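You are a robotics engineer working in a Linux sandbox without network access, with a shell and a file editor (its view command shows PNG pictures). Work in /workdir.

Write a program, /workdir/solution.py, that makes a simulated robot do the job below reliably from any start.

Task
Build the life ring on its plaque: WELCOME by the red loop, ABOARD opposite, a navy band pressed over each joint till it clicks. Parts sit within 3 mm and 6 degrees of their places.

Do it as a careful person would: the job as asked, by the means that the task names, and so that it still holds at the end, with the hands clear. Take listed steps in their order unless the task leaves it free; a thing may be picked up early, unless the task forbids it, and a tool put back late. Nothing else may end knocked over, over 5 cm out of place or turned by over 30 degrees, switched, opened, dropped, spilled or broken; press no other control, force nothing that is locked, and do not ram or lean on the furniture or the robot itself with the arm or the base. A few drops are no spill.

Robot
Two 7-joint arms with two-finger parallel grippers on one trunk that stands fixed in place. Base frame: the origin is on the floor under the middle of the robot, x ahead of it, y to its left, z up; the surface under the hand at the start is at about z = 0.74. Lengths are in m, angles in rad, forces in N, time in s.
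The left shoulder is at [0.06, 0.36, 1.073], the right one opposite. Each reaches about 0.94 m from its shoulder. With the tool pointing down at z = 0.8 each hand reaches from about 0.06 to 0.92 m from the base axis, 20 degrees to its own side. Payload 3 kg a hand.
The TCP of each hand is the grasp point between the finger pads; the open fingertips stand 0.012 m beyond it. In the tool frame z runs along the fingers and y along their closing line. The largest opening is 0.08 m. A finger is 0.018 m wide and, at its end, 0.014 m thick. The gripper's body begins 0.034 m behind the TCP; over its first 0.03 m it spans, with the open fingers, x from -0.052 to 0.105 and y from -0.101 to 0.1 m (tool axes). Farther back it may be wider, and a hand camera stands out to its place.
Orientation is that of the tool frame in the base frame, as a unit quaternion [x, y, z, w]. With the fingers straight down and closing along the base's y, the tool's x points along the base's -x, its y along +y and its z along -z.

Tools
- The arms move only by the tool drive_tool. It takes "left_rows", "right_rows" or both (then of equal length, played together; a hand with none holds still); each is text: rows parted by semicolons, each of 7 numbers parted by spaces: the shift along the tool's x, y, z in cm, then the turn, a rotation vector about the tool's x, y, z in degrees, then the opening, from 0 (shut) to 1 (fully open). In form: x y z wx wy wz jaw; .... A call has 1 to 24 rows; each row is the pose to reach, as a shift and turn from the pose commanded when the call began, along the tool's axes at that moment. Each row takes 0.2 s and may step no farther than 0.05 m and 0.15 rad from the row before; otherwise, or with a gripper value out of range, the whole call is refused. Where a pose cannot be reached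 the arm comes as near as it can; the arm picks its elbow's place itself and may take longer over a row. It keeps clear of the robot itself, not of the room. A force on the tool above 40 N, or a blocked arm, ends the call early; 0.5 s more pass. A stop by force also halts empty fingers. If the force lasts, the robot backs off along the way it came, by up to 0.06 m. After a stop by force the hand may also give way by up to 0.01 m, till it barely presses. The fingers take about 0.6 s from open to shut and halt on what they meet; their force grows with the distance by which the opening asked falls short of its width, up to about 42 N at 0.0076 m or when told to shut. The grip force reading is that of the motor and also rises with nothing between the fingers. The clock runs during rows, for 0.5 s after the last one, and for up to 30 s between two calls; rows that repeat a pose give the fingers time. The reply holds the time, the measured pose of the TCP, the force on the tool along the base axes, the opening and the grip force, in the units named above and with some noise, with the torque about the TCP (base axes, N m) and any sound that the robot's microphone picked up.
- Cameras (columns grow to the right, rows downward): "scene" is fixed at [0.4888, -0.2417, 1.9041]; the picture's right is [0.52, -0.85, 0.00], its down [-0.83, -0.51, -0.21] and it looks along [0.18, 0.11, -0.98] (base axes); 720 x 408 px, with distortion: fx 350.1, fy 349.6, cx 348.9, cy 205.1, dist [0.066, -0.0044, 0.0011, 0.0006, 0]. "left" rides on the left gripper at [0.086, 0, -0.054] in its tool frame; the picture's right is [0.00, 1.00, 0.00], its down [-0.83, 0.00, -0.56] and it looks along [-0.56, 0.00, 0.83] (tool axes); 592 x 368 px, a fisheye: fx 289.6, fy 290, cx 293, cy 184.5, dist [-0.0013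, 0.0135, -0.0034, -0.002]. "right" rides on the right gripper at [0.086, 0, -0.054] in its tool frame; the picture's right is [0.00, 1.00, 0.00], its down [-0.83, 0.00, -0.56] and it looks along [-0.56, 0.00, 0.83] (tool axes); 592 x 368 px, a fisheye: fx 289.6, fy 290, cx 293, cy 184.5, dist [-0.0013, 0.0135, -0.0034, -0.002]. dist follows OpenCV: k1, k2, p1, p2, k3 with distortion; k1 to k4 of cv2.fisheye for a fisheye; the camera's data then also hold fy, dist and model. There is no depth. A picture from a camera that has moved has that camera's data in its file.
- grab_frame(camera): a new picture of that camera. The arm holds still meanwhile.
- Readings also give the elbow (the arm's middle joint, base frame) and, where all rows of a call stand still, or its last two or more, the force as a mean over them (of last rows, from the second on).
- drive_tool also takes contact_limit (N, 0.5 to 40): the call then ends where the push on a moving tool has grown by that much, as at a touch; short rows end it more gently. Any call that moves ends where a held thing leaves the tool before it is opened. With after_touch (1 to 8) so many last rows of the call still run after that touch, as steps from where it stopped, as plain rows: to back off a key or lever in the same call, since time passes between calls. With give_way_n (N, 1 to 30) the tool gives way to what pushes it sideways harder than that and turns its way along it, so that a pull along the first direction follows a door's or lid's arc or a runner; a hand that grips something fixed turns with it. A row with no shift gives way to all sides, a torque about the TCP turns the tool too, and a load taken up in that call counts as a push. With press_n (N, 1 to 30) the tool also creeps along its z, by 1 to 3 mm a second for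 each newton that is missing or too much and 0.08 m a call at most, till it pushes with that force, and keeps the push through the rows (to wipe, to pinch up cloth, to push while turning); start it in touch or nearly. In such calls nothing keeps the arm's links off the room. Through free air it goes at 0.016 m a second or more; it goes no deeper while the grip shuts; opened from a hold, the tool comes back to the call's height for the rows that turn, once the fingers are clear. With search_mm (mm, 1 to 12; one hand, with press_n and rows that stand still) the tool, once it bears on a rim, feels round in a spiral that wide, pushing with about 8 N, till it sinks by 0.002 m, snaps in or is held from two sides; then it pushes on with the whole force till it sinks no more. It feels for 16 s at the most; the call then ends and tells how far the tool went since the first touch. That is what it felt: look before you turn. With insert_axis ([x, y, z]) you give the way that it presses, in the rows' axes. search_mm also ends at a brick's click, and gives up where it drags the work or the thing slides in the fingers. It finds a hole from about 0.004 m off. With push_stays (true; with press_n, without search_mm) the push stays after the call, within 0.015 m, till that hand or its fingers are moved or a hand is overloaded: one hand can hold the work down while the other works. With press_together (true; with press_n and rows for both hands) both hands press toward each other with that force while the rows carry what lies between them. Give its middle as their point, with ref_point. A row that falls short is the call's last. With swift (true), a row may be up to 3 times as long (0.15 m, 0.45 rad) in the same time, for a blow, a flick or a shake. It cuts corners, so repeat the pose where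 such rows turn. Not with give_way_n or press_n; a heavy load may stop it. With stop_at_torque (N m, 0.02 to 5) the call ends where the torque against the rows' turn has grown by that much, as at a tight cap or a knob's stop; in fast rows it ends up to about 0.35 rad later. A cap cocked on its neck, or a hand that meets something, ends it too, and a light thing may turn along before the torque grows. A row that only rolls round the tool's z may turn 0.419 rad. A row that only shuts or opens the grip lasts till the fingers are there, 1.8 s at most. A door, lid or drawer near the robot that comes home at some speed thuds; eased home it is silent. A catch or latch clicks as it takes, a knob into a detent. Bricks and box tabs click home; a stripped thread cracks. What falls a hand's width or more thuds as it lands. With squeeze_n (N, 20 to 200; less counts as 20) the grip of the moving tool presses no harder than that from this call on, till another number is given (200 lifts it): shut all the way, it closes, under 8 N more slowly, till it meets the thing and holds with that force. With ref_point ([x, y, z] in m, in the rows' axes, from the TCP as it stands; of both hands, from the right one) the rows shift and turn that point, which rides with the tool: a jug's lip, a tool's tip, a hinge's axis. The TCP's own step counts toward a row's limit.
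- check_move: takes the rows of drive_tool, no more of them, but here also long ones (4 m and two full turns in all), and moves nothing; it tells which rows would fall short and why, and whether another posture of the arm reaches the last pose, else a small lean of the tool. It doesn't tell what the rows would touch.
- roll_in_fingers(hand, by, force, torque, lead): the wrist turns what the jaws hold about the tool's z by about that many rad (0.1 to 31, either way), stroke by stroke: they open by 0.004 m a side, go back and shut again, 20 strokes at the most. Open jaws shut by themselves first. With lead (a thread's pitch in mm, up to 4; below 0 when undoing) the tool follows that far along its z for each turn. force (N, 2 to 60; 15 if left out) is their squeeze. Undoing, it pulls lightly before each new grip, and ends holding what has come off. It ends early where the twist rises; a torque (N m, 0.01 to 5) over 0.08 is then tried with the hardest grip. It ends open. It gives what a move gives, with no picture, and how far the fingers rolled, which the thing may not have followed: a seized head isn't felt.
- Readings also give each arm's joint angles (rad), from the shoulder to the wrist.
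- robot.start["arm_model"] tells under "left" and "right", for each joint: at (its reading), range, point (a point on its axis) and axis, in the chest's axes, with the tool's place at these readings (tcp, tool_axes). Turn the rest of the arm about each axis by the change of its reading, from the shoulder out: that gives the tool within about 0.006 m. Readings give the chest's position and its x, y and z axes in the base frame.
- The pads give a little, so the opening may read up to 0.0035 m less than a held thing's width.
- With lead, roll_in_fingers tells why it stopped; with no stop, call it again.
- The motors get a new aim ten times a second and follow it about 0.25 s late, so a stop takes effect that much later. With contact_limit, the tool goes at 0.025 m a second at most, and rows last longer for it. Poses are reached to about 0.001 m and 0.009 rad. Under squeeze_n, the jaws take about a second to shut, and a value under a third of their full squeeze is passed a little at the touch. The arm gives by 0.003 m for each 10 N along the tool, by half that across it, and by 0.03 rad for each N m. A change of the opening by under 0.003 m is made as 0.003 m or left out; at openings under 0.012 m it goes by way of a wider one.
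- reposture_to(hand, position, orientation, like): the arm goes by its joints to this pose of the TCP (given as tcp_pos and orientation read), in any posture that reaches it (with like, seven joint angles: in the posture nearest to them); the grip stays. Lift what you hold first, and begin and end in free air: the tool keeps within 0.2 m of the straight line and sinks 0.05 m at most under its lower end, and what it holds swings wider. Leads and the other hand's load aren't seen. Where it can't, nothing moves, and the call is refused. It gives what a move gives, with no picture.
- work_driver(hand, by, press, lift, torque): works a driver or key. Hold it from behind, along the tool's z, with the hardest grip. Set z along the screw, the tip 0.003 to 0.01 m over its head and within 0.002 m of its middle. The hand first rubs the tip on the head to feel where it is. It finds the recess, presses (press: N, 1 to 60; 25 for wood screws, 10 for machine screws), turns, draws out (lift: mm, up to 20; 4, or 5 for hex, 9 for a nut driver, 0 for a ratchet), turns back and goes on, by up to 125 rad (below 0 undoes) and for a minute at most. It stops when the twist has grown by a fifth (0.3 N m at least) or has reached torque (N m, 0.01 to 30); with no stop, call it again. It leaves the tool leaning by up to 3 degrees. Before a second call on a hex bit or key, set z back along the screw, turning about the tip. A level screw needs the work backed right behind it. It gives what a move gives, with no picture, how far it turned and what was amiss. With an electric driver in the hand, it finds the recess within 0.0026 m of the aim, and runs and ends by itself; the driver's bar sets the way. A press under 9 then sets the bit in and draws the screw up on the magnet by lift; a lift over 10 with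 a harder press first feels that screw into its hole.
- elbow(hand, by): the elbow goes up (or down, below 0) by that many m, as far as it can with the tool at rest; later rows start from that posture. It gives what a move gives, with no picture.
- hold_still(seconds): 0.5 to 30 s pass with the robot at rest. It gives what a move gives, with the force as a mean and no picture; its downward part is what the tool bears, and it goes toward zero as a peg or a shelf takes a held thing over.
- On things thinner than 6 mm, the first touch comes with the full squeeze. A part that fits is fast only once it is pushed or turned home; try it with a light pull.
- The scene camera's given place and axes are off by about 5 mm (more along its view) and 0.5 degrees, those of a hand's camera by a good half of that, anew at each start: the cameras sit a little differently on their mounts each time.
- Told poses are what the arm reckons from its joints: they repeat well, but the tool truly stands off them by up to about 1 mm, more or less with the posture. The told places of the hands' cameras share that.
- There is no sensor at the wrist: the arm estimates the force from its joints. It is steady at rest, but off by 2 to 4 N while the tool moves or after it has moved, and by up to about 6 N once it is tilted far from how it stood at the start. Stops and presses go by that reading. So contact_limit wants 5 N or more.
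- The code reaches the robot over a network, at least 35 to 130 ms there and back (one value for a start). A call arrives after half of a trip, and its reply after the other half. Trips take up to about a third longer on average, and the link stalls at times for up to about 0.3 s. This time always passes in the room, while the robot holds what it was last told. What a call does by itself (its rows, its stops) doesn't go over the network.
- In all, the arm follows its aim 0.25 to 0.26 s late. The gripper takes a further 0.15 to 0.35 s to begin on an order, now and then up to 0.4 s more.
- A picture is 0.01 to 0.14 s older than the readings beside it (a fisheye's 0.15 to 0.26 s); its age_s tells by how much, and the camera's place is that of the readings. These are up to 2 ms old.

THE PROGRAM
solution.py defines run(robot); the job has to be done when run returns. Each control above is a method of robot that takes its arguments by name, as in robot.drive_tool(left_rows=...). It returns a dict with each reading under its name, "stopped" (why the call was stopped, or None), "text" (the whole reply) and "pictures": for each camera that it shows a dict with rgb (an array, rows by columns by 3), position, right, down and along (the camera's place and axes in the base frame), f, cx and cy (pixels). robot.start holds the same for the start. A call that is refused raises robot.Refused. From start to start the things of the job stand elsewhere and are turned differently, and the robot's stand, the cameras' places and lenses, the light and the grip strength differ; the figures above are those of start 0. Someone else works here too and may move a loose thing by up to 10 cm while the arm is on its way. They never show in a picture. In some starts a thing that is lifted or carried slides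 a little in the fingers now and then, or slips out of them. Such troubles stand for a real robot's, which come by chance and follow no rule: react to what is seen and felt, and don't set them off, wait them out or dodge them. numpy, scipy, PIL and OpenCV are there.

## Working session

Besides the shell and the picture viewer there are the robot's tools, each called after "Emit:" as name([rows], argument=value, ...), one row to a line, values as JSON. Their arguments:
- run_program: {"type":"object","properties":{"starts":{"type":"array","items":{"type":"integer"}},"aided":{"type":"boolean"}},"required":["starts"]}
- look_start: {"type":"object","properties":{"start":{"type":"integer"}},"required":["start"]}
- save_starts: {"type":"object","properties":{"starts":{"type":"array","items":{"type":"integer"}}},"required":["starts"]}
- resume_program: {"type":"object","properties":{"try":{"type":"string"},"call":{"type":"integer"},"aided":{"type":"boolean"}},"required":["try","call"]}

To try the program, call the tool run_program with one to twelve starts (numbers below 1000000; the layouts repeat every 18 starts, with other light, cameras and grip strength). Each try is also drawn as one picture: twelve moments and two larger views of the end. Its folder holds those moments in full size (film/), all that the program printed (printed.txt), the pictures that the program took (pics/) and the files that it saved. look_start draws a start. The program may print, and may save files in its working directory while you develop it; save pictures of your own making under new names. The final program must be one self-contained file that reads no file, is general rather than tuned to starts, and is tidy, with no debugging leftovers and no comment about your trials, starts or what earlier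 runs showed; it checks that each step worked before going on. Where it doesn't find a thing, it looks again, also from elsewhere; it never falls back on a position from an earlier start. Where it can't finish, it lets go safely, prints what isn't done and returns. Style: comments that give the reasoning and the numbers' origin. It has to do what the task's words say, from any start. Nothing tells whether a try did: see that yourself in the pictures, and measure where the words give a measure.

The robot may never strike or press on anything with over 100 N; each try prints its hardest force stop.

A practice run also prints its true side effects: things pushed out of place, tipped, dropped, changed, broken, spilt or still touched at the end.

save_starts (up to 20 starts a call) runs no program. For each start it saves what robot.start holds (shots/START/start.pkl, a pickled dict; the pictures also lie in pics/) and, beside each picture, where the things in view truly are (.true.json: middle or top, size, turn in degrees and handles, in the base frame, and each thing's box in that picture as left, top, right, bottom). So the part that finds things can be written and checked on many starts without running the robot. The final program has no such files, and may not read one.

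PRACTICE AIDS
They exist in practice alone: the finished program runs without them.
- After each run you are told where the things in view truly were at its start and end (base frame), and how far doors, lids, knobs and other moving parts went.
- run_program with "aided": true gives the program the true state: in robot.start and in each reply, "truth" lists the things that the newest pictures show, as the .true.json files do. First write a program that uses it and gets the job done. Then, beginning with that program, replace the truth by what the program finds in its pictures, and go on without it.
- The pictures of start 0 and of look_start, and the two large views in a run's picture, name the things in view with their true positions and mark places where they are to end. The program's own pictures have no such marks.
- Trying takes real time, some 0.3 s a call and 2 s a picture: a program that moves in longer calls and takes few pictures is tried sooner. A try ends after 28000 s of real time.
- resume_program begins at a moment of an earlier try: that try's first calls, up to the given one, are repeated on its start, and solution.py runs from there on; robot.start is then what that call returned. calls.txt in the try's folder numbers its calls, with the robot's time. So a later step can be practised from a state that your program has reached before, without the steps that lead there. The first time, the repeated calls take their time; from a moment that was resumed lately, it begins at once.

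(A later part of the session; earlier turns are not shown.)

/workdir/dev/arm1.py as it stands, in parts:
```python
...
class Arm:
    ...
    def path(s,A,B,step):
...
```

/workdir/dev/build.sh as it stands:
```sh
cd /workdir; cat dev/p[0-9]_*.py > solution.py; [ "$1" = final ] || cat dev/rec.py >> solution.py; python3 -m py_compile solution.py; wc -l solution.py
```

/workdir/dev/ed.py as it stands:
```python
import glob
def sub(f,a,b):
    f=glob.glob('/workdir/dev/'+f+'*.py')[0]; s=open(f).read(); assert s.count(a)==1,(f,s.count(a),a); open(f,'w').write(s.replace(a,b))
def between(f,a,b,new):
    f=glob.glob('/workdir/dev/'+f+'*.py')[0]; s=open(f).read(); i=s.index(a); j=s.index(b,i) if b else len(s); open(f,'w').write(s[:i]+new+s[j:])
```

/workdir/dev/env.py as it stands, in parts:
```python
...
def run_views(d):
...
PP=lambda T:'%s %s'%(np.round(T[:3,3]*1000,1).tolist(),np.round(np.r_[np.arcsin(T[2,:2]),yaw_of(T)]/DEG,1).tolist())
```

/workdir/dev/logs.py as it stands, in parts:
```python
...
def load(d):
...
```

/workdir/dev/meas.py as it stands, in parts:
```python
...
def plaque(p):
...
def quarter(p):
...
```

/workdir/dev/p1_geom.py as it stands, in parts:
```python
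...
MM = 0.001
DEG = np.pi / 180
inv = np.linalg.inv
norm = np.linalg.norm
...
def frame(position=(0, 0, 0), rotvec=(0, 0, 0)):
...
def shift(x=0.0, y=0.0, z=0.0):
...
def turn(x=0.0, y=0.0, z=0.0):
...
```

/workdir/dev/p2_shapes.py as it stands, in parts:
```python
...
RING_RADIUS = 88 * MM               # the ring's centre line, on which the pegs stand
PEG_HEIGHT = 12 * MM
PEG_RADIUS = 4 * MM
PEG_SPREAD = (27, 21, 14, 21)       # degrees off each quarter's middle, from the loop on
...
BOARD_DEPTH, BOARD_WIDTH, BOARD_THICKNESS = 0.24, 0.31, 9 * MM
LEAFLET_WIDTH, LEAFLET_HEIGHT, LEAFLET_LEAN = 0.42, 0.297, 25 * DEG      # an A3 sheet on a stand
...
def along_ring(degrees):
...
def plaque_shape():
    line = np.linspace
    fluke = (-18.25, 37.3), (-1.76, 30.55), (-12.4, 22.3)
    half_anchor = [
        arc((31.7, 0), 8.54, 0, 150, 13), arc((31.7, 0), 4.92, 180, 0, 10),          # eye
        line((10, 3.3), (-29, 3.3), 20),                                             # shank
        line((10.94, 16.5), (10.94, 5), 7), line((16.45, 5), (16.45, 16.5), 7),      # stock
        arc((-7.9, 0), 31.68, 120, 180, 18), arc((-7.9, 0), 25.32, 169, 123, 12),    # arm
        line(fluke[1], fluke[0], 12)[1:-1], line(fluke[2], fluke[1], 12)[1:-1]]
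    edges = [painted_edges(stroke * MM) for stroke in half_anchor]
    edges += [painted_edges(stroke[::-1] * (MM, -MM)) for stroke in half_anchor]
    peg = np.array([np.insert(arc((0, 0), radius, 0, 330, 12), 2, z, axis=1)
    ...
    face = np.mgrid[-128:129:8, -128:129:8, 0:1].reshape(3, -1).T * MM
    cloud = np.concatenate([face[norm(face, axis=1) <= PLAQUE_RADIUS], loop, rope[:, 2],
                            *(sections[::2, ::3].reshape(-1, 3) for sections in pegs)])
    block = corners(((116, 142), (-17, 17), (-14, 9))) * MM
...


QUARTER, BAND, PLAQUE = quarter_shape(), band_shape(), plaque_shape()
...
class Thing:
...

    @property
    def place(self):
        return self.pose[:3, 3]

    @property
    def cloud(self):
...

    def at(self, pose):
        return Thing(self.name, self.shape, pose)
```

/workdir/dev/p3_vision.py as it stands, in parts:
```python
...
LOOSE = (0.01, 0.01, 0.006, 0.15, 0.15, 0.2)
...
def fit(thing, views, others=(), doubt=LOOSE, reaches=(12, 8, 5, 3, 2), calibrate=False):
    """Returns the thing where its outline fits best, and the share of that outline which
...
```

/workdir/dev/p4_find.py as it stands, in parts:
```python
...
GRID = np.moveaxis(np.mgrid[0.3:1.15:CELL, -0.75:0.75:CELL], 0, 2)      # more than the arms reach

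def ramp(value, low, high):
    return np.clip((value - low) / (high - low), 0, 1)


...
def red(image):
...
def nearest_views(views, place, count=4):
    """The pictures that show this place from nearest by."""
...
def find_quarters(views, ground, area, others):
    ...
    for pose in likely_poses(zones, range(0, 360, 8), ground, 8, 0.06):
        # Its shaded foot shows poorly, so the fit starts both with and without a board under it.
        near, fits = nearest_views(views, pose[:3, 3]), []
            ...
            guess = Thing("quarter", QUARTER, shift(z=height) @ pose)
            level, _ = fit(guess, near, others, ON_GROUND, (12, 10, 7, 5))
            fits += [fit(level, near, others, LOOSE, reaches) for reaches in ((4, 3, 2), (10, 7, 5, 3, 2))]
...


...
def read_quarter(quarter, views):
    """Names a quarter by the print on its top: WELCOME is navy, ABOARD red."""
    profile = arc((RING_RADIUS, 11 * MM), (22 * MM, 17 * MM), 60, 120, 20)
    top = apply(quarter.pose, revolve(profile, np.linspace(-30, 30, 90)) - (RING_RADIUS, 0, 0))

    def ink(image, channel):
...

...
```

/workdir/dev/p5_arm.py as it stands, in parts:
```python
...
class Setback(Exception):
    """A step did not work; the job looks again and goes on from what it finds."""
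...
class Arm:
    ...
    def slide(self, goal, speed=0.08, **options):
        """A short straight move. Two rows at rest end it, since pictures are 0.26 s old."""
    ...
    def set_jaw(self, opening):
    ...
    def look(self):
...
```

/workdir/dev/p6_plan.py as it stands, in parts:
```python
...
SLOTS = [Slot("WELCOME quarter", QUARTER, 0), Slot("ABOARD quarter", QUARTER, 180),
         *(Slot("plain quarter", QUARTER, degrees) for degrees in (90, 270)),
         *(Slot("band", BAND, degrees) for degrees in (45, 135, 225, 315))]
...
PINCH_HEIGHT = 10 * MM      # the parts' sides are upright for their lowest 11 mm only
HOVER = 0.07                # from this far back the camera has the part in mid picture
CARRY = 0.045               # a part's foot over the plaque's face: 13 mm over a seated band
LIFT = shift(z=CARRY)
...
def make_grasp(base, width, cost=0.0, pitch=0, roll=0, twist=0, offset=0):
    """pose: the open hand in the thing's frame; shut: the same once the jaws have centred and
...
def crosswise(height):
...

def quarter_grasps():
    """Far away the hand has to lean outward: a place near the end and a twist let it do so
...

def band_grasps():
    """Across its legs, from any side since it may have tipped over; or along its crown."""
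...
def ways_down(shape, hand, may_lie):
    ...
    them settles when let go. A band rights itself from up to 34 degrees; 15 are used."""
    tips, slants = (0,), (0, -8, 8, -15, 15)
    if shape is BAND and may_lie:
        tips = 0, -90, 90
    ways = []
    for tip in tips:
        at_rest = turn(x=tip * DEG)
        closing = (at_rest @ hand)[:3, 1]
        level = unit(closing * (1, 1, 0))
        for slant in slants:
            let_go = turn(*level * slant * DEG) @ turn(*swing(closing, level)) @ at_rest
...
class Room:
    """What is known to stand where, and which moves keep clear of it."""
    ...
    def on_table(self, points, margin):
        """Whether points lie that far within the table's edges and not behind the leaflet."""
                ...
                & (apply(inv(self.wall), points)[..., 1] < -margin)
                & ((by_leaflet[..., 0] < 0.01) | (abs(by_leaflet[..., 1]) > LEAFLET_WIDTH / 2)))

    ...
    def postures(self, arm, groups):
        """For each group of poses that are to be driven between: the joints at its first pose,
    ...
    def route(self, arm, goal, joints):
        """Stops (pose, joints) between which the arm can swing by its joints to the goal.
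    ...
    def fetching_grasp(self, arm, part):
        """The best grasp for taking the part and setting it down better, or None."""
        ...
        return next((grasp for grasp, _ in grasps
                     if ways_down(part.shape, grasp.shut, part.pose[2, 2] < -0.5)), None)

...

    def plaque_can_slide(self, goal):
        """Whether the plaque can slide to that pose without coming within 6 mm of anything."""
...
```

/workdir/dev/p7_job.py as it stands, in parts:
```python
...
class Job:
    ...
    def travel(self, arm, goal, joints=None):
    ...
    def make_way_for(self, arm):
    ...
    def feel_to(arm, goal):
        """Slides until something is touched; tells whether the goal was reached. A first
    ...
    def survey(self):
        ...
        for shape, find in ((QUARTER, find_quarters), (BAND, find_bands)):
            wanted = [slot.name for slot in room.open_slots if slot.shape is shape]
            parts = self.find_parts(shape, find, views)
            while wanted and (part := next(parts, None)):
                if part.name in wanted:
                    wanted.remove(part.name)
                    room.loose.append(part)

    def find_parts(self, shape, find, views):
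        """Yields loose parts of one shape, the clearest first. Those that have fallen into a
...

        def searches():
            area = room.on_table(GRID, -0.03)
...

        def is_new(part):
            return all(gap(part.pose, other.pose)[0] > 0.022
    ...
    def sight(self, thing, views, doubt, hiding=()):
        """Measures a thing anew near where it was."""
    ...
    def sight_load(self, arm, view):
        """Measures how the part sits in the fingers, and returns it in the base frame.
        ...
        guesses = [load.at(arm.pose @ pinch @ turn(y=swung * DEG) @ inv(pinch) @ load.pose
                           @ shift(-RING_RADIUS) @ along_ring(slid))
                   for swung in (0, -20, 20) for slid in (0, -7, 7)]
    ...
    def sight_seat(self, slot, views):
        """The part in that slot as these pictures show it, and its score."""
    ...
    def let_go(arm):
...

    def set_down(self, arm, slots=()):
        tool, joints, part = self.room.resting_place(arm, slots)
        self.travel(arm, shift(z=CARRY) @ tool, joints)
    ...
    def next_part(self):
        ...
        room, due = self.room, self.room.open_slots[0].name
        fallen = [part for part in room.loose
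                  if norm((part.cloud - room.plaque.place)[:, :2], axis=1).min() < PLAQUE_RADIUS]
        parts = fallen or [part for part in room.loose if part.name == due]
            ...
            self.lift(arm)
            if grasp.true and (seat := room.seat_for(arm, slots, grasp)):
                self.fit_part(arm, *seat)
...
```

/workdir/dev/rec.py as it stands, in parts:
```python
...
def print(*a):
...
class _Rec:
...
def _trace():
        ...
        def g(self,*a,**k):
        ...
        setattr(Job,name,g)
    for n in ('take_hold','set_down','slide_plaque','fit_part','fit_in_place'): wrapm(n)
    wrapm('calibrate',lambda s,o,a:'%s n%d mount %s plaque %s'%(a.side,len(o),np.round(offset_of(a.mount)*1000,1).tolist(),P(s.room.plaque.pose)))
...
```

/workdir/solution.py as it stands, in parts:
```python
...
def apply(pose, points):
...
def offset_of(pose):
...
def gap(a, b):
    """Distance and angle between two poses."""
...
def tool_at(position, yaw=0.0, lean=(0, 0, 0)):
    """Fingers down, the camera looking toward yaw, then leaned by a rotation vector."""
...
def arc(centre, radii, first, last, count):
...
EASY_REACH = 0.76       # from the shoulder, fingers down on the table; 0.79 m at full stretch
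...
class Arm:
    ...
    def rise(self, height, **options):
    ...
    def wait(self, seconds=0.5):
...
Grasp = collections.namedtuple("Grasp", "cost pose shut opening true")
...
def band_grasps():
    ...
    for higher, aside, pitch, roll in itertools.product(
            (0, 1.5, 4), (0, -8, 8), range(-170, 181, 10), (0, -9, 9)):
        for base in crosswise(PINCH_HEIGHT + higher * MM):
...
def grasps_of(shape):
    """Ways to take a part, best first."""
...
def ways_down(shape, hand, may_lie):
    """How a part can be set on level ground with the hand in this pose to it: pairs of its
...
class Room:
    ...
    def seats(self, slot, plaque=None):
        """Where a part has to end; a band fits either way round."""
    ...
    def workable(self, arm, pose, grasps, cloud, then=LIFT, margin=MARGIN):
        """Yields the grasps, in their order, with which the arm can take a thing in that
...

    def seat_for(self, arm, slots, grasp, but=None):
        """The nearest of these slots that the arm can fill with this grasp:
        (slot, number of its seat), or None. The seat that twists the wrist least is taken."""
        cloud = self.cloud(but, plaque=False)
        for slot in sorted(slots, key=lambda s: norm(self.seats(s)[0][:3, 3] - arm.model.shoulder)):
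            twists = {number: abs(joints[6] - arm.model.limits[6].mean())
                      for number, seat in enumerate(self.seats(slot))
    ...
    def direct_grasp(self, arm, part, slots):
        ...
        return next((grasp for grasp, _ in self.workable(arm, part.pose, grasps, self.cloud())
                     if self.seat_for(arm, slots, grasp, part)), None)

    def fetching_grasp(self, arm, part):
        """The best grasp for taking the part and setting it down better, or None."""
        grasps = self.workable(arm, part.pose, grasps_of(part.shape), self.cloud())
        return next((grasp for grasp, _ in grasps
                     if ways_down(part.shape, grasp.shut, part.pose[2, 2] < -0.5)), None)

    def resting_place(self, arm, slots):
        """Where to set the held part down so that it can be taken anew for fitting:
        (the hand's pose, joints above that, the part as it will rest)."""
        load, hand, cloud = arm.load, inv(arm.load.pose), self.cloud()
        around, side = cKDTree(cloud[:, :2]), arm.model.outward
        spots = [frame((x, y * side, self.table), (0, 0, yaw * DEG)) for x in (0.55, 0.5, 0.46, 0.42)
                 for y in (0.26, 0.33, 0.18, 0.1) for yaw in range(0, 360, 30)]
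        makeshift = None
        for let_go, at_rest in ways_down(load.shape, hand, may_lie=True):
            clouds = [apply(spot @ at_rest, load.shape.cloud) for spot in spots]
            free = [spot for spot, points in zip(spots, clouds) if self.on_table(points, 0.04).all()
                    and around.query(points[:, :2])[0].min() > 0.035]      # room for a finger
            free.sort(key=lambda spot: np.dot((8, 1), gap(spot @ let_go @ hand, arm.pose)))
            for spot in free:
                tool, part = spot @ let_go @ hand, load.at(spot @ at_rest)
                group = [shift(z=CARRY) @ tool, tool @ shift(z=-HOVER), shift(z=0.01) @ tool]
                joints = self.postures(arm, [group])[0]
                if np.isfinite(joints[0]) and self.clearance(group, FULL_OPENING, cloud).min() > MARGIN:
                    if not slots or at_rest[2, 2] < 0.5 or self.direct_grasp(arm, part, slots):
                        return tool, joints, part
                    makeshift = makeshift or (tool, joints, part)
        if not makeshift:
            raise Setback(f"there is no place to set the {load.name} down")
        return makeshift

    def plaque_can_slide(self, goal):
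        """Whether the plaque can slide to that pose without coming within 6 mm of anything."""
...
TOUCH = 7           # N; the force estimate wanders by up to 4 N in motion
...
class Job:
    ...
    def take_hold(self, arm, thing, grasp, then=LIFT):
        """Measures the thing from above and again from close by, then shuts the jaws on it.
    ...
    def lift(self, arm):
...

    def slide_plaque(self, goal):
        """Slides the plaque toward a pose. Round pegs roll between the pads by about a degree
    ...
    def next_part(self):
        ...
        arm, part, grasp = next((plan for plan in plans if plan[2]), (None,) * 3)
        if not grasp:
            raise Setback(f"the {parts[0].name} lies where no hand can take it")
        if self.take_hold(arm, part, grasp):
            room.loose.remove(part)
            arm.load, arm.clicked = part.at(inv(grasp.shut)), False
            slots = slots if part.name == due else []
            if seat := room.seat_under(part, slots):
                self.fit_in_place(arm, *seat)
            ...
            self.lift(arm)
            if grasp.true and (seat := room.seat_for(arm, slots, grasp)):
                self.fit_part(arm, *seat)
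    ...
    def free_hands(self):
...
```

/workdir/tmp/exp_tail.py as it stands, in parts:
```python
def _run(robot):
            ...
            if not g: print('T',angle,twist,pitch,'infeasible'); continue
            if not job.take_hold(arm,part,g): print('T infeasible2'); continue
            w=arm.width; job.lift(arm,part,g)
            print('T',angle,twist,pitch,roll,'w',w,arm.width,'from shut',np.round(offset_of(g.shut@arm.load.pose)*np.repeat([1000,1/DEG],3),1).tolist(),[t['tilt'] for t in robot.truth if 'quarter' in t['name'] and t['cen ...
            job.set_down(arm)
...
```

```bash
cd /workdir && cat > tmp/e.py <<'E'
import sys; sys.path.insert(0,'dev')
from ed import *
sub('p2','loop, rope[:, 2],\n','loop,\n')
sub('p2','''PEG_HEIGHT = 12 * MM
''','''QUARTER_HEIGHT = 28 * MM
PEG_HEIGHT = 12 * MM
''')
sub('p2','''    def at(self, pose):''','''    @property
    def upturned(self):
        return self.pose[2, 2] < -0.5

    def at(self, pose):''')
between('p4','        # Its shaded foot shows poorly','            level, _ = fit(guess','''        # Its shaded foot shows poorly, so the fit starts with and without a board under it.
        near, fits = nearest_views(views, pose[:3, 3]), []
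        for side, height in itertools.product((np.eye(4), shift(z=QUARTER_HEIGHT) @ turn(x=np.pi)),
                                              (BOARD_THICKNESS, 0)):
            guess = Thing("quarter", QUARTER, shift(z=height) @ pose @ side)
''')
sub('p4','''ABOARD red."""
''','''ABOARD red."""
    if quarter.upturned:
        return UPTURNED
''')
sub('p4','''

def ramp(''','''UPTURNED = "upturned quarter"


def ramp(''')
sub('p6','''((by_leaflet[..., 0] < 0.01) | (abs(by_leaflet[..., 1]) > LEAFLET_WIDTH / 2)))''','''((by_leaflet[..., 0] < -0.012) | (abs(by_leaflet[..., 1]) > LEAFLET_WIDTH / 2 + 0.012)))''')
between('p6','def quarter_grasps','def band_grasps','''def on_arc(degrees):
    """From a quarter's frame to a like frame that far along it."""
    return shift(-RING_RADIUS) @ along_ring(degrees)


def quarter_grasps():
    """Far away the hand has to lean outward: a place near the end and a twist let it do so
    by pitch, which keeps both fingers low. An offset lets a jaw draw the part off the wall,
    and a pinch 10 mm higher clears the plaque's edge. From below, only the ends are taken,
    to leave room for the other hand."""
    asides = (0, 0), (0, -13), (0, 13), (-14, 0), (14, 0), (-28, 0), (28, 0)
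    for angle, (twist, offset), higher in itertools.product(
            (0, -8, 8, -18, 18, -28, 28, -37, 37), asides, (0, 1.5, 4, 10)):
        bow = 0.006 * twist ** 2 * MM      # twisted jaws meet the arc's inner side first
        bases = crosswise(PINCH_HEIGHT + higher * MM)
        if abs(angle) > 25 and higher < 5:
            bases += [turn(x=np.pi) @ base for base in crosswise((higher - 8) * MM)]
        for base, pitch, roll in itertools.product(
                on_arc(angle) @ shift(-bow) @ bases, range(-24, 49, 12), range(-18, 19, 9)):
            if abs(roll) <= 9 * higher:      # else the lower finger is in the ground
                yield make_grasp(base, QUARTER.width, 0.5 * higher + abs(angle) / 10,
                                 pitch, roll, twist, offset)


''')
sub('p6','''    tips, slants = (0,), (0, -8, 8, -15, 15)
    if shape is BAND and may_lie:
        tips = 0, -90, 90
    ways = []
    for tip in tips:
''','''    tips = (0, -90, 90) if shape is BAND else (0, 180)
    ways = []
    for tip in tips if may_lie else tips[:1]:
''')
sub('p6','for slant in slants:','for slant in (0, -8, 8, -15, 15):')
sub('p6','part.pose[2, 2] < -0.5)','part.upturned)')
sub('p6','''    def plaque_can_slide''','''    def meeting(self, giver, taker):
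        """How a quarter held from below can change hands, the hands level and facing each
        other in front of the robot: (its pose, the taker's grasp, each arm's joints APART)."""
        hand = inv(giver.load.pose)
        bases = on_arc(-8 * np.sign(hand[1, 3])) @ crosswise(PINCH_HEIGHT)
        options = []
        for x, yaw, spin, base in itertools.product((0.55, 0.47), (0, -20, 20), range(0, 360, 45), bases):
            pose = (frame((x, 0, self.table + 0.2), (0, 0, yaw * DEG))
                    @ turn(x=giver.model.outward * np.pi / 2) @ turn(z=spin * DEG))
            options.append((pose, make_grasp(base, QUARTER.width)))
        joints, spare = [], np.inf
        for arm, tools in ((giver, [pose @ hand for pose, _ in options]),
                           (taker, [pose @ grasp.pose for pose, grasp in options])):
            joints.append(self.postures(arm, [[tool @ shift(z=-APART), tool] for tool in tools]))
            spare = np.minimum(spare, abs(joints[-1][..., None] - arm.model.limits).min(axis=(1, 2)))
        if np.isnan(spare).all():
            raise Setback("the hands cannot meet")
        best = np.nanargmax(spare)
        return *options[best], joints[0][best], joints[1][best]

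    def plaque_can_slide''')
sub('p6','''CARRY = 0.045''','''APART = 0.13            # this far back from where they meet, the hands can swing past each other
CARRY = 0.045''')
sub('p7','shift(-RING_RADIUS) @ along_ring(slid))','on_arc(slid))')
between('p7','''            wanted = [slot.name for slot in room.open_slots if slot.shape is shape]
            parts''','    def find_parts','''            wanted = [slot.name for slot in room.open_slots if slot.shape is shape]
            parts, total = self.find_parts(shape, find, views), len(room.loose) + len(wanted)
            while len(room.loose) < total and (part := next(parts, None)):
                listed = sum(other.name == part.name for other in room.loose)
                if part.name == UPTURNED or listed < wanted.count(part.name):
                    room.loose.append(part)

''')
between('p7','        def searches():','        def is_new','''        def search(height, around=np.inf):
            area = room.on_table(GRID, -0.03) & (norm(GRID - room.plaque.place[:2], axis=2) < around)
            return find(views, room.table + height, area, room.parts())

        def searches():
            yield search(0)
            near = nearest_views(views, room.plaque.place)
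            yield [self.sight_seat(slot, near) for slot in room.open_slots if slot.shape is shape]
            # On the pegs, on the ring, against the rim; then on another loose part.
            yield from (search(height, 0.2) for height in (0.02, 0.04, 0))
            yield search(0.025)

''')
sub('p7','''    def set_down(self, arm, slots=()):
''','''    def turn_over(self, giver):
        """Passes a quarter held from below to the other hand, which takes it from its top."""
        taker = next(arm for arm in self.arms if arm is not giver)
        pose, grasp, giver_joints, taker_joints = self.room.meeting(giver, taker)
        part, giving = giver.load.at(pose), pose @ inv(giver.load.pose)
        apart = {taker: pose @ grasp.pose @ shift(z=-APART), giver: giving @ shift(z=-APART)}
        self.travel(giver, apart[giver], giver_joints)
        self.travel(taker, apart[taker], taker_joints)
        try:
            taker.set_jaw(grasp.opening)
            taker.slide(pose @ grasp.pose @ shift(z=-HOVER))
            giver.slide(giving)
            views = [taker.look()]
            self.sight(part, views, LOOSE)
            if self.feel_to(taker, part.pose @ grasp.pose):
                taker.set_jaw(0)
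            if not taker.holding:
                raise Setback("the quarter did not change hands")
            taker.load = Thing(read_quarter(part, views), QUARTER, inv(grasp.shut))
            self.let_go(giver)
        finally:
            for arm, tool in apart.items():
                arm.slide(tool)
        self.sight_load(taker, taker.look())
        self.set_down(taker, [slot for slot in self.room.open_slots if slot.name == taker.load.name])

    def set_down(self, arm, slots=()):
        self.make_way_for(arm)
''')
sub('p7','''        fallen = [part for part in room.loose
                  if norm(''','''        fallen = [part for part in room.loose if part.name == UPTURNED
                  or norm(''')
sub('p7','''            if grasp.true and (seat := room.seat_for''','''            if part.name == UPTURNED:
                self.turn_over(arm)
            elif grasp.true and (seat := room.seat_for''')
sub('rec',"'fit_in_place')","'fit_in_place','turn_over')")
E
python3 tmp/e.py && sh dev/build.sh && cat > tmp/u8.py <<'E'
__name__='x'; exec(open('/workdir/tmp/u6.py').read())
def job_at(arms,V,n,filled):
    W=[v for v in V if v.n<=n and v.tool[2,3]>0.99][-8:]
    job=Job.__new__(Job); job.arms=list(arms.values()); job.room=Room(job.arms); job.room.filled=list(filled); job.overlook=lambda:list(W); job.look_at=lambda *a:print('L',end='') or []; job.home=None
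    t0=time.time(); job.survey(); job.t=time.time()-t0; job.W=W; return job
if len(sys.argv)>1:
  for d,cases in (('015_start11',((131,[]),(304,[0]),(596,[0,1,2]))),('015_start2',((336,[0,1]),)),('015_start8',((600,[0,1,2,3,5,6,7]),))):
    arms,V=run_views(d)
    for n,f in cases:
        job=job_at(arms,V,n,[SLOTS[i] for i in f]); room=job.room
        print(d,n,'%.0fs'%job.t,len(room.loose),'of',8-len(f))
        for t in room.loose:
            if norm(t.place-room.plaque.place)<0.2 and (t.shape is QUARTER or len(f)>4):
                for a in job.arms:
                    t0=time.time(); g=room.fetching_grasp(a,t); print('   ',t.name,PP(t.pose),a.side,g and g.cost,'%.0fs'%(time.time()-t0))
                    if g and t.name==UPTURNED:
                        a.load=t.at(inv(g.shut)); b=[x for x in job.arms if x is not a][0]; p,gr,qa,qb=room.meeting(a,b); print('      ',np.round(p[:3,3],2),np.round(qa,2),np.round(qb,2),len(room.route(b,p@gr.pose@shift(z=-APART),qb))); a.load=None
E
python3 tmp/u8.py 1
```

```text
1775 solution.py
LL015_start11 131 37s 8 of 8
    WELCOME quarter [553.7, 51.1, 759.0] [-8.0, -4.0, -161.1] left 0.0 1s
    WELCOME quarter [553.7, 51.1, 759.0] [-8.0, -4.0, -161.1] right 0.0 0s
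015_start11 304 17s 7 of 7
    ABOARD quarter [680.8, 112.5, 759.4] [-5.8, -8.5, 21.7] left 0.0 0s
    ABOARD quarter [680.8, 112.5, 759.4] [-5.8, -8.5, 21.7] right 1.6 0s
015_start11 596 12s 5 of 5
    upturned quarter [576.9, 183.5, 768.5] [-0.3, -0.5, 101.2] left 2.8 0s
       [0.55 0.   0.94] [ 0.14  0.35 -0.1   2.25  1.63  1.57  1.03] [ 0.1   0.46 -0.1   2.24  1.6   1.6   0.3 ] 1
    upturned quarter [576.9, 183.5, 768.5] [-0.3, -0.5, 101.2] right 2.8 0s
       [0.55 0.   0.94] [ 0.14  0.39 -0.1   2.21  1.63  1.58  0.85] [ 0.11  0.43 -0.1   2.28  1.6   1.6  -1.78] 1
015_start2 336 12s 6 of 6
    upturned quarter [592.1, -75.8, 777.4] [25.4, -0.1, -79.1] left 7.5 1s
       [0.55 0.   0.94] [ 0.13  0.44 -0.1   2.19  1.46  1.72 -0.93] [ 0.1   0.47 -0.1   2.22  1.6   1.6  -0.19] 1
    upturned quarter [592.1, -75.8, 777.4] [25.4, -0.1, -79.1] right 3.5999999999999996 0s
       [0.55 0.   0.94] [ 0.17  0.29 -0.1   2.16  1.45  1.47 -1.94] [ 0.1   0.46 -0.1   2.24  1.6   1.6   0.3 ] 1
015_start8 600 7s 1 of 1
    band [725.7, 135.1, 751.7] [0.2, 89.2, 0.7] left None 1s
    band [725.7, 135.1, 751.7] [0.2, 89.2, 0.7] right None 1s
```

```bash
cd /workdir
cat > tmp/e.py <<'E'
import sys; sys.path.insert(0,'dev')
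from ed import *
between('p6','    def fetching_grasp','    def resting_place','''    def fetching_grasp(self, arm, part):
        """The best grasp for taking the part and setting it down upright, or else at least
        somewhere free; None if there is none."""
        makeshift = None
        for grasp, _ in self.workable(arm, part.pose, grasps_of(part.shape), self.cloud()):
            if part.upturned or ways_down(part.shape, grasp.shut, may_lie=False):
                return grasp
            makeshift = makeshift or grasp
        return makeshift

    def way_out(self, arm, part):
        """For a part that the fingers cannot get around: a touch on its top with the shut
        fingers, the joints for hovering there, and a step into more room. Or None."""
        points, cloud = part.cloud, self.cloud(but=part)
        top = points[np.argmax(points[:, 2] - 0.3 * norm(points - points.mean(axis=0), axis=1))]
        touches = [Grasp(0, inv(part.pose) @ tool_at(top, yaw * DEG) @ turn(y=pitch * DEG)
                         @ shift(z=-0.022), None, 0, False)      # the tips 10 mm short of it
                   for pitch in (0, 15, 30) for yaw in range(0, 360, 15)]
        touch, joints = next(self.workable(arm, part.pose, touches, self.cloud()), (None, None))
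        around = cKDTree(cloud[cloud[:, 2] > points[:, 2].min() + 4 * MM, :2])

        def merit(step):
            way = points + np.linspace(0.2, 1, 5)[:, None, None] * step
            gaps = np.minimum(around.query(way[..., :2])[0], -apply(inv(self.wall), way)[..., 1])
            beyond = max(norm((top + step - arm.model.shoulder)[:2]) - EASY_REACH, 0)
            fits = self.on_table(way, 0).all()
            return np.log(np.minimum(gaps.min(axis=1), 0.1) + 2 * MM).mean() - 40 * beyond + 9 * fits

        steps = np.insert(arc((0, 0), 0.035, 0, 345, 24), 2, 0, axis=1)
        return touch and (touch, joints, max(steps, key=merit))

''')
sub('p6','''    def seat_for(self, arm, slots, grasp, but=None):
        """The nearest of these slots that the arm can fill with this grasp:
        (slot, number of its seat), or None. The seat that twists the wrist least is taken."""
        cloud = self.cloud(but, plaque=False)
        for slot in sorted(slots, key=lambda s: norm(self.seats(s)[0][:3, 3] - arm.model.shoulder)):
''','''    def seat_for(self, arm, part, slots, grasp):
        """The slot nearest to the part that the arm can fill with this grasp:
        (slot, number of its seat), or None. The seat that twists the wrist least is taken."""
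        cloud = self.cloud(but=part, plaque=False)
        for slot in sorted(slots, key=lambda slot: gap(self.seats(slot)[0], part.pose)[0]):
''')
sub('p6','self.seat_for(arm, slots, grasp, part)','self.seat_for(arm, part, slots, grasp)')
sub('p7','room.seat_for(arm, slots, grasp)','room.seat_for(arm, part, slots, grasp)')
sub('p6','(0, 1.5, 4), (0, -8, 8), range(-170','(0, 1.5, 4), (0, -5, 5, -9, 9), range(-170')
sub('p7','''    def slide_plaque(self, goal):''','''    def drag_clear(self, arm, part, touch, joints, step):
        """Draws a part along under the fingertips, whose rubber grips better than the ground."""
        self.make_way_for(arm)
        arm.set_jaw(0)
        self.travel(arm, part.pose @ touch.pose @ shift(z=-HOVER), joints)
        arm.wait()
        self.sight(part, [arm.look()], LOOSE)
        self.feel_to(arm, part.pose @ touch.pose)
        arm.rise(-0.016, speed=0.008, contact_limit=TOUCH)
        arm.slide(shift(*step) @ arm.pose, contact_limit=2 * TOUCH)
        arm.slide(arm.pose @ shift(z=-HOVER))
        part.pose = shift(*step) @ part.pose
        self.sight(part, [arm.look()], LOOSE)

    def slide_plaque(self, goal):''')
sub('p7','''        if not grasp:
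            raise Setback(f"the {parts[0].name} lies where no hand can take it")
''','''        if not grasp:
            for arm, part in pairs:
                if way := room.way_out(arm, part):
                    self.drag_clear(arm, part, *way)
                    return
            raise Setback(f"the {parts[0].name} lies where no hand can take it")
''')
sub('rec',"'turn_over')","'turn_over','drag_clear')")
E
python3 tmp/e.py && sh dev/build.sh && cat >> solution.py <<'E'
def _run(robot):
    job=Job(robot); job.survey(); room=job.room
    def near(p): return min(job.arms,key=lambda a:norm(a.model.shoulder-p.place))
    def tr(p): return [(t['centre'],t['yaw'],t['tilt']) for t in robot.truth if norm((t['centre']-p.place)[:2])<0.06 and ('band' in t['name'] or 'quarter' in t['name'])]
    for part in list(room.loose):
        arm=near(part); w=room.way_out(arm,part); b=part.place.copy()
        if not w: print('T',part.name,'none'); continue
        try: job.drag_clear(arm,part,*w)
        except Setback as e: print('T',e)
        print('T',part.name,np.round(b,3),'up %.1f'%part.pose[2,2],'step',np.round(w[2][:2]*1000),'moved',np.round((part.place-b)*1000),tr(part))
    job.free_hands(); job.survey(); arm=job.arms[1]
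    room.loose.sort(key=lambda p:-norm(p.place-arm.model.shoulder)-(p.shape is BAND))
    for angle,pitch,h in ((0,0,7),(0,0,10),(18,0,10),(28,12,10),(0,24,10),(0,0,12)):
        part=room.loose[-1]
        try:
            gs=[make_grasp(on_arc(s*angle)@b,0.044,2,pitch) for s in (1,-1) for b in crosswise(PINCH_HEIGHT+h*MM)]
            g=next(room.workable(arm,part.pose,gs,room.cloud()),(None,))[0]
            if not g or not job.take_hold(arm,part,g): print('T infeasible'); continue
            w=arm.width; room.loose.remove(part); arm.load=part.at(inv(g.shut)); job.lift(arm)
            print('T',angle,pitch,h,'w',w,arm.width,'from shut',np.round(offset_of(g.shut@arm.load.pose)*np.repeat([1000,1/DEG],3),1).tolist())
            job.set_down(arm)
        except Setback as e:
            print('T',angle,pitch,h,e); job.free_hands(); job.survey()
            room.loose.sort(key=lambda p:-norm(p.place-arm.model.shoulder)-(p.shape is BAND))
E
```

```text
1818 solution.py
```

Emit:
run_program(starts=[17], aided=true)

```text
start 17: the program ran to its end; ended at 597 s after 359 calls; force stops 0; side effects: none; picture: runs/016_start17/film.png
truly, at the start (base frame, m): round plaque middle [0.746, -0.06, 0.753], turned -88.0 degrees; welcome ring quarter middle [0.865, 0.424, 0.762], turned -136.0 degrees; aboard ring quarter middle [0.683, 0.393, 0.763], turned 56.0 degrees; plain ring quarter middle [0.864, -0.494, 0.763], turned -156.0 degrees; plain ring quarter middle [0.686, -0.503, 0.763], turned -96.0 degrees; navy band middle [0.83, 0.178, 0.761], turned -84.0 degrees; navy band middle [0.638, 0.184, 0.753], turned -80.0 degrees; navy band middle [0.892, -0.267, 0.765], turned -52.0 degrees; navy band middle [0.704, -0.268, 0.761],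 turned -56.0 degrees; life ring parts board middle [0.752, 0.325, 0.744], turned -80.0 degrees; life ring parts board middle [0.795, -0.375, 0.744], turned -96.0 degrees
truly, at the end (base frame, m): round plaque middle [0.746, -0.06, 0.753], turned -88.0 degrees; welcome ring quarter middle [0.866, 0.424, 0.762], turned -136.0 degrees; aboard ring quarter middle [0.678, 0.393, 0.763], turned 56.0 degrees; plain ring quarter middle [0.864, -0.494, 0.763], turned -156.0 degrees; plain ring quarter middle [0.707, -0.511, 0.763], turned -101.0 degrees; navy band middle [0.818, 0.186, 0.761], turned -84.0 degrees; navy band middle [0.637, 0.184, 0.753], turned -83.0 degrees; navy band middle [0.882, -0.266, 0.765], turned -53.0 degrees; navy band middle [0.702, -0.268, 0.761], turned -56.0 degrees; life ring parts board middle [0.752, 0.325, 0.744], turned -80.0 degrees
truly, parts that move: left small pail handle turns from 0 (shut) to 266 (open) degrees: -0 at the start, -0 to -0 on the way, -0 at the end
T the WELCOME quarter is not where it was seen
T WELCOME quarter [0.869 0.417 0.748] up 1.0 step [-34.  -9.] moved [-34.  -9.   1.] [([0.866, 0.424, 0.762], -136.0, 7)]
T the plain quarter is not where it was seen
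T plain quarter [ 0.869 -0.503  0.749] up 1.0 step [-34.   9.] moved [-34.   9.   1.] [([0.864, -0.494, 0.763], -156.0, 0)]
T the plain quarter is not where it was seen
T plain quarter [ 0.695 -0.505  0.749] up 1.0 step [-34.   9.] moved [-34.   9.   1.] [([0.685, -0.503, 0.763], -97.0, 0)]
T the ABOARD quarter is not where it was seen
T ABOARD quarter [0.674 0.398 0.75 ] up 1.0 step [-35.   0.] moved [-35.   0.   1.] [([0.678, 0.393, 0.763], 56.0, 0)]
T band [0.827 0.18  0.747] up 1.0 step [-30.  17.] moved [-11.   8.  -1.] [([0.818, 0.186, 0.761], -84.0, 10)]
T the band is not where it was seen
T band [0.654 0.187 0.754] up -0.0 step [-34.  -9.] moved [-34.  -9.   1.] [([0.637, 0.184, 0.753], -83.0, 90)]
T the band is not where it was seen
T band [ 0.892 -0.266  0.749] up 1.0 step [-35.   0.] moved [-36.  -1.  -1.] [([0.882, -0.266, 0.765], -53.0, 0)]
T the band is not where it was seen
T band [ 0.707 -0.268  0.745] up 1.0 step [-35.   0.] moved [-35.   0.   0.] [([0.702, -0.268, 0.761], -56.0, 10)]
T 0 0 7 the fingers missed the plain quarter
T 0 0 10 the fingers missed the plain quarter
T 18 0 10 the fingers missed the plain quarter
T 28 12 10 something slipped from the right hand
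T 0 24 10 something slipped from the right hand
T 0 0 12 the fingers missed the plain quarter
```

```bash
cd /workdir; ls; ls dev tmp; wc -l dev/p*.py; cat dev/build.sh
```

```text
__pycache__
dev
pics
runs
shots
solution.py
start0
tmp
dev:
arm0.py
arm1.py
base0.py
build.sh
drop.py
ed.py
env.py
ex1.py
ex2.py
ex3.py
logs.py
meas.py
meas2.py
p1_geom.py
p2_shapes.py
p3_vision.py
p4_find.py
p5_arm.py
p6_plan.py
p7_job.py
rec.py

tmp:
a.png
b.png
c.png
calls.py
dry.py
e.py
exp_tail.py
exp_twist.py
grid.py
m0.png
m1.png
m2.png
meas.pkl
meas2.pkl
mont.py
o1
o2
par.sh
t1.py
t2.py
t3.py
t4.py
t5.py
t6.py
t7.py
t7b.py
t8.py
t9.py
tr.sh
u1.py
u2.py
u3.py
u4.py
u5.py
u6.py
u7.py
u8.py
   86 dev/p1_geom.py
  171 dev/p2_shapes.py
  208 dev/p3_vision.py
  243 dev/p4_find.py
  177 dev/p5_arm.py
  381 dev/p6_plan.py
  495 dev/p7_job.py
 1761 total
cd /workdir; cat dev/p[0-9]_*.py > solution.py; [ "$1" = final ] || cat dev/rec.py >> solution.py; python3 -m py_compile solution.py; wc -l solution.py
```

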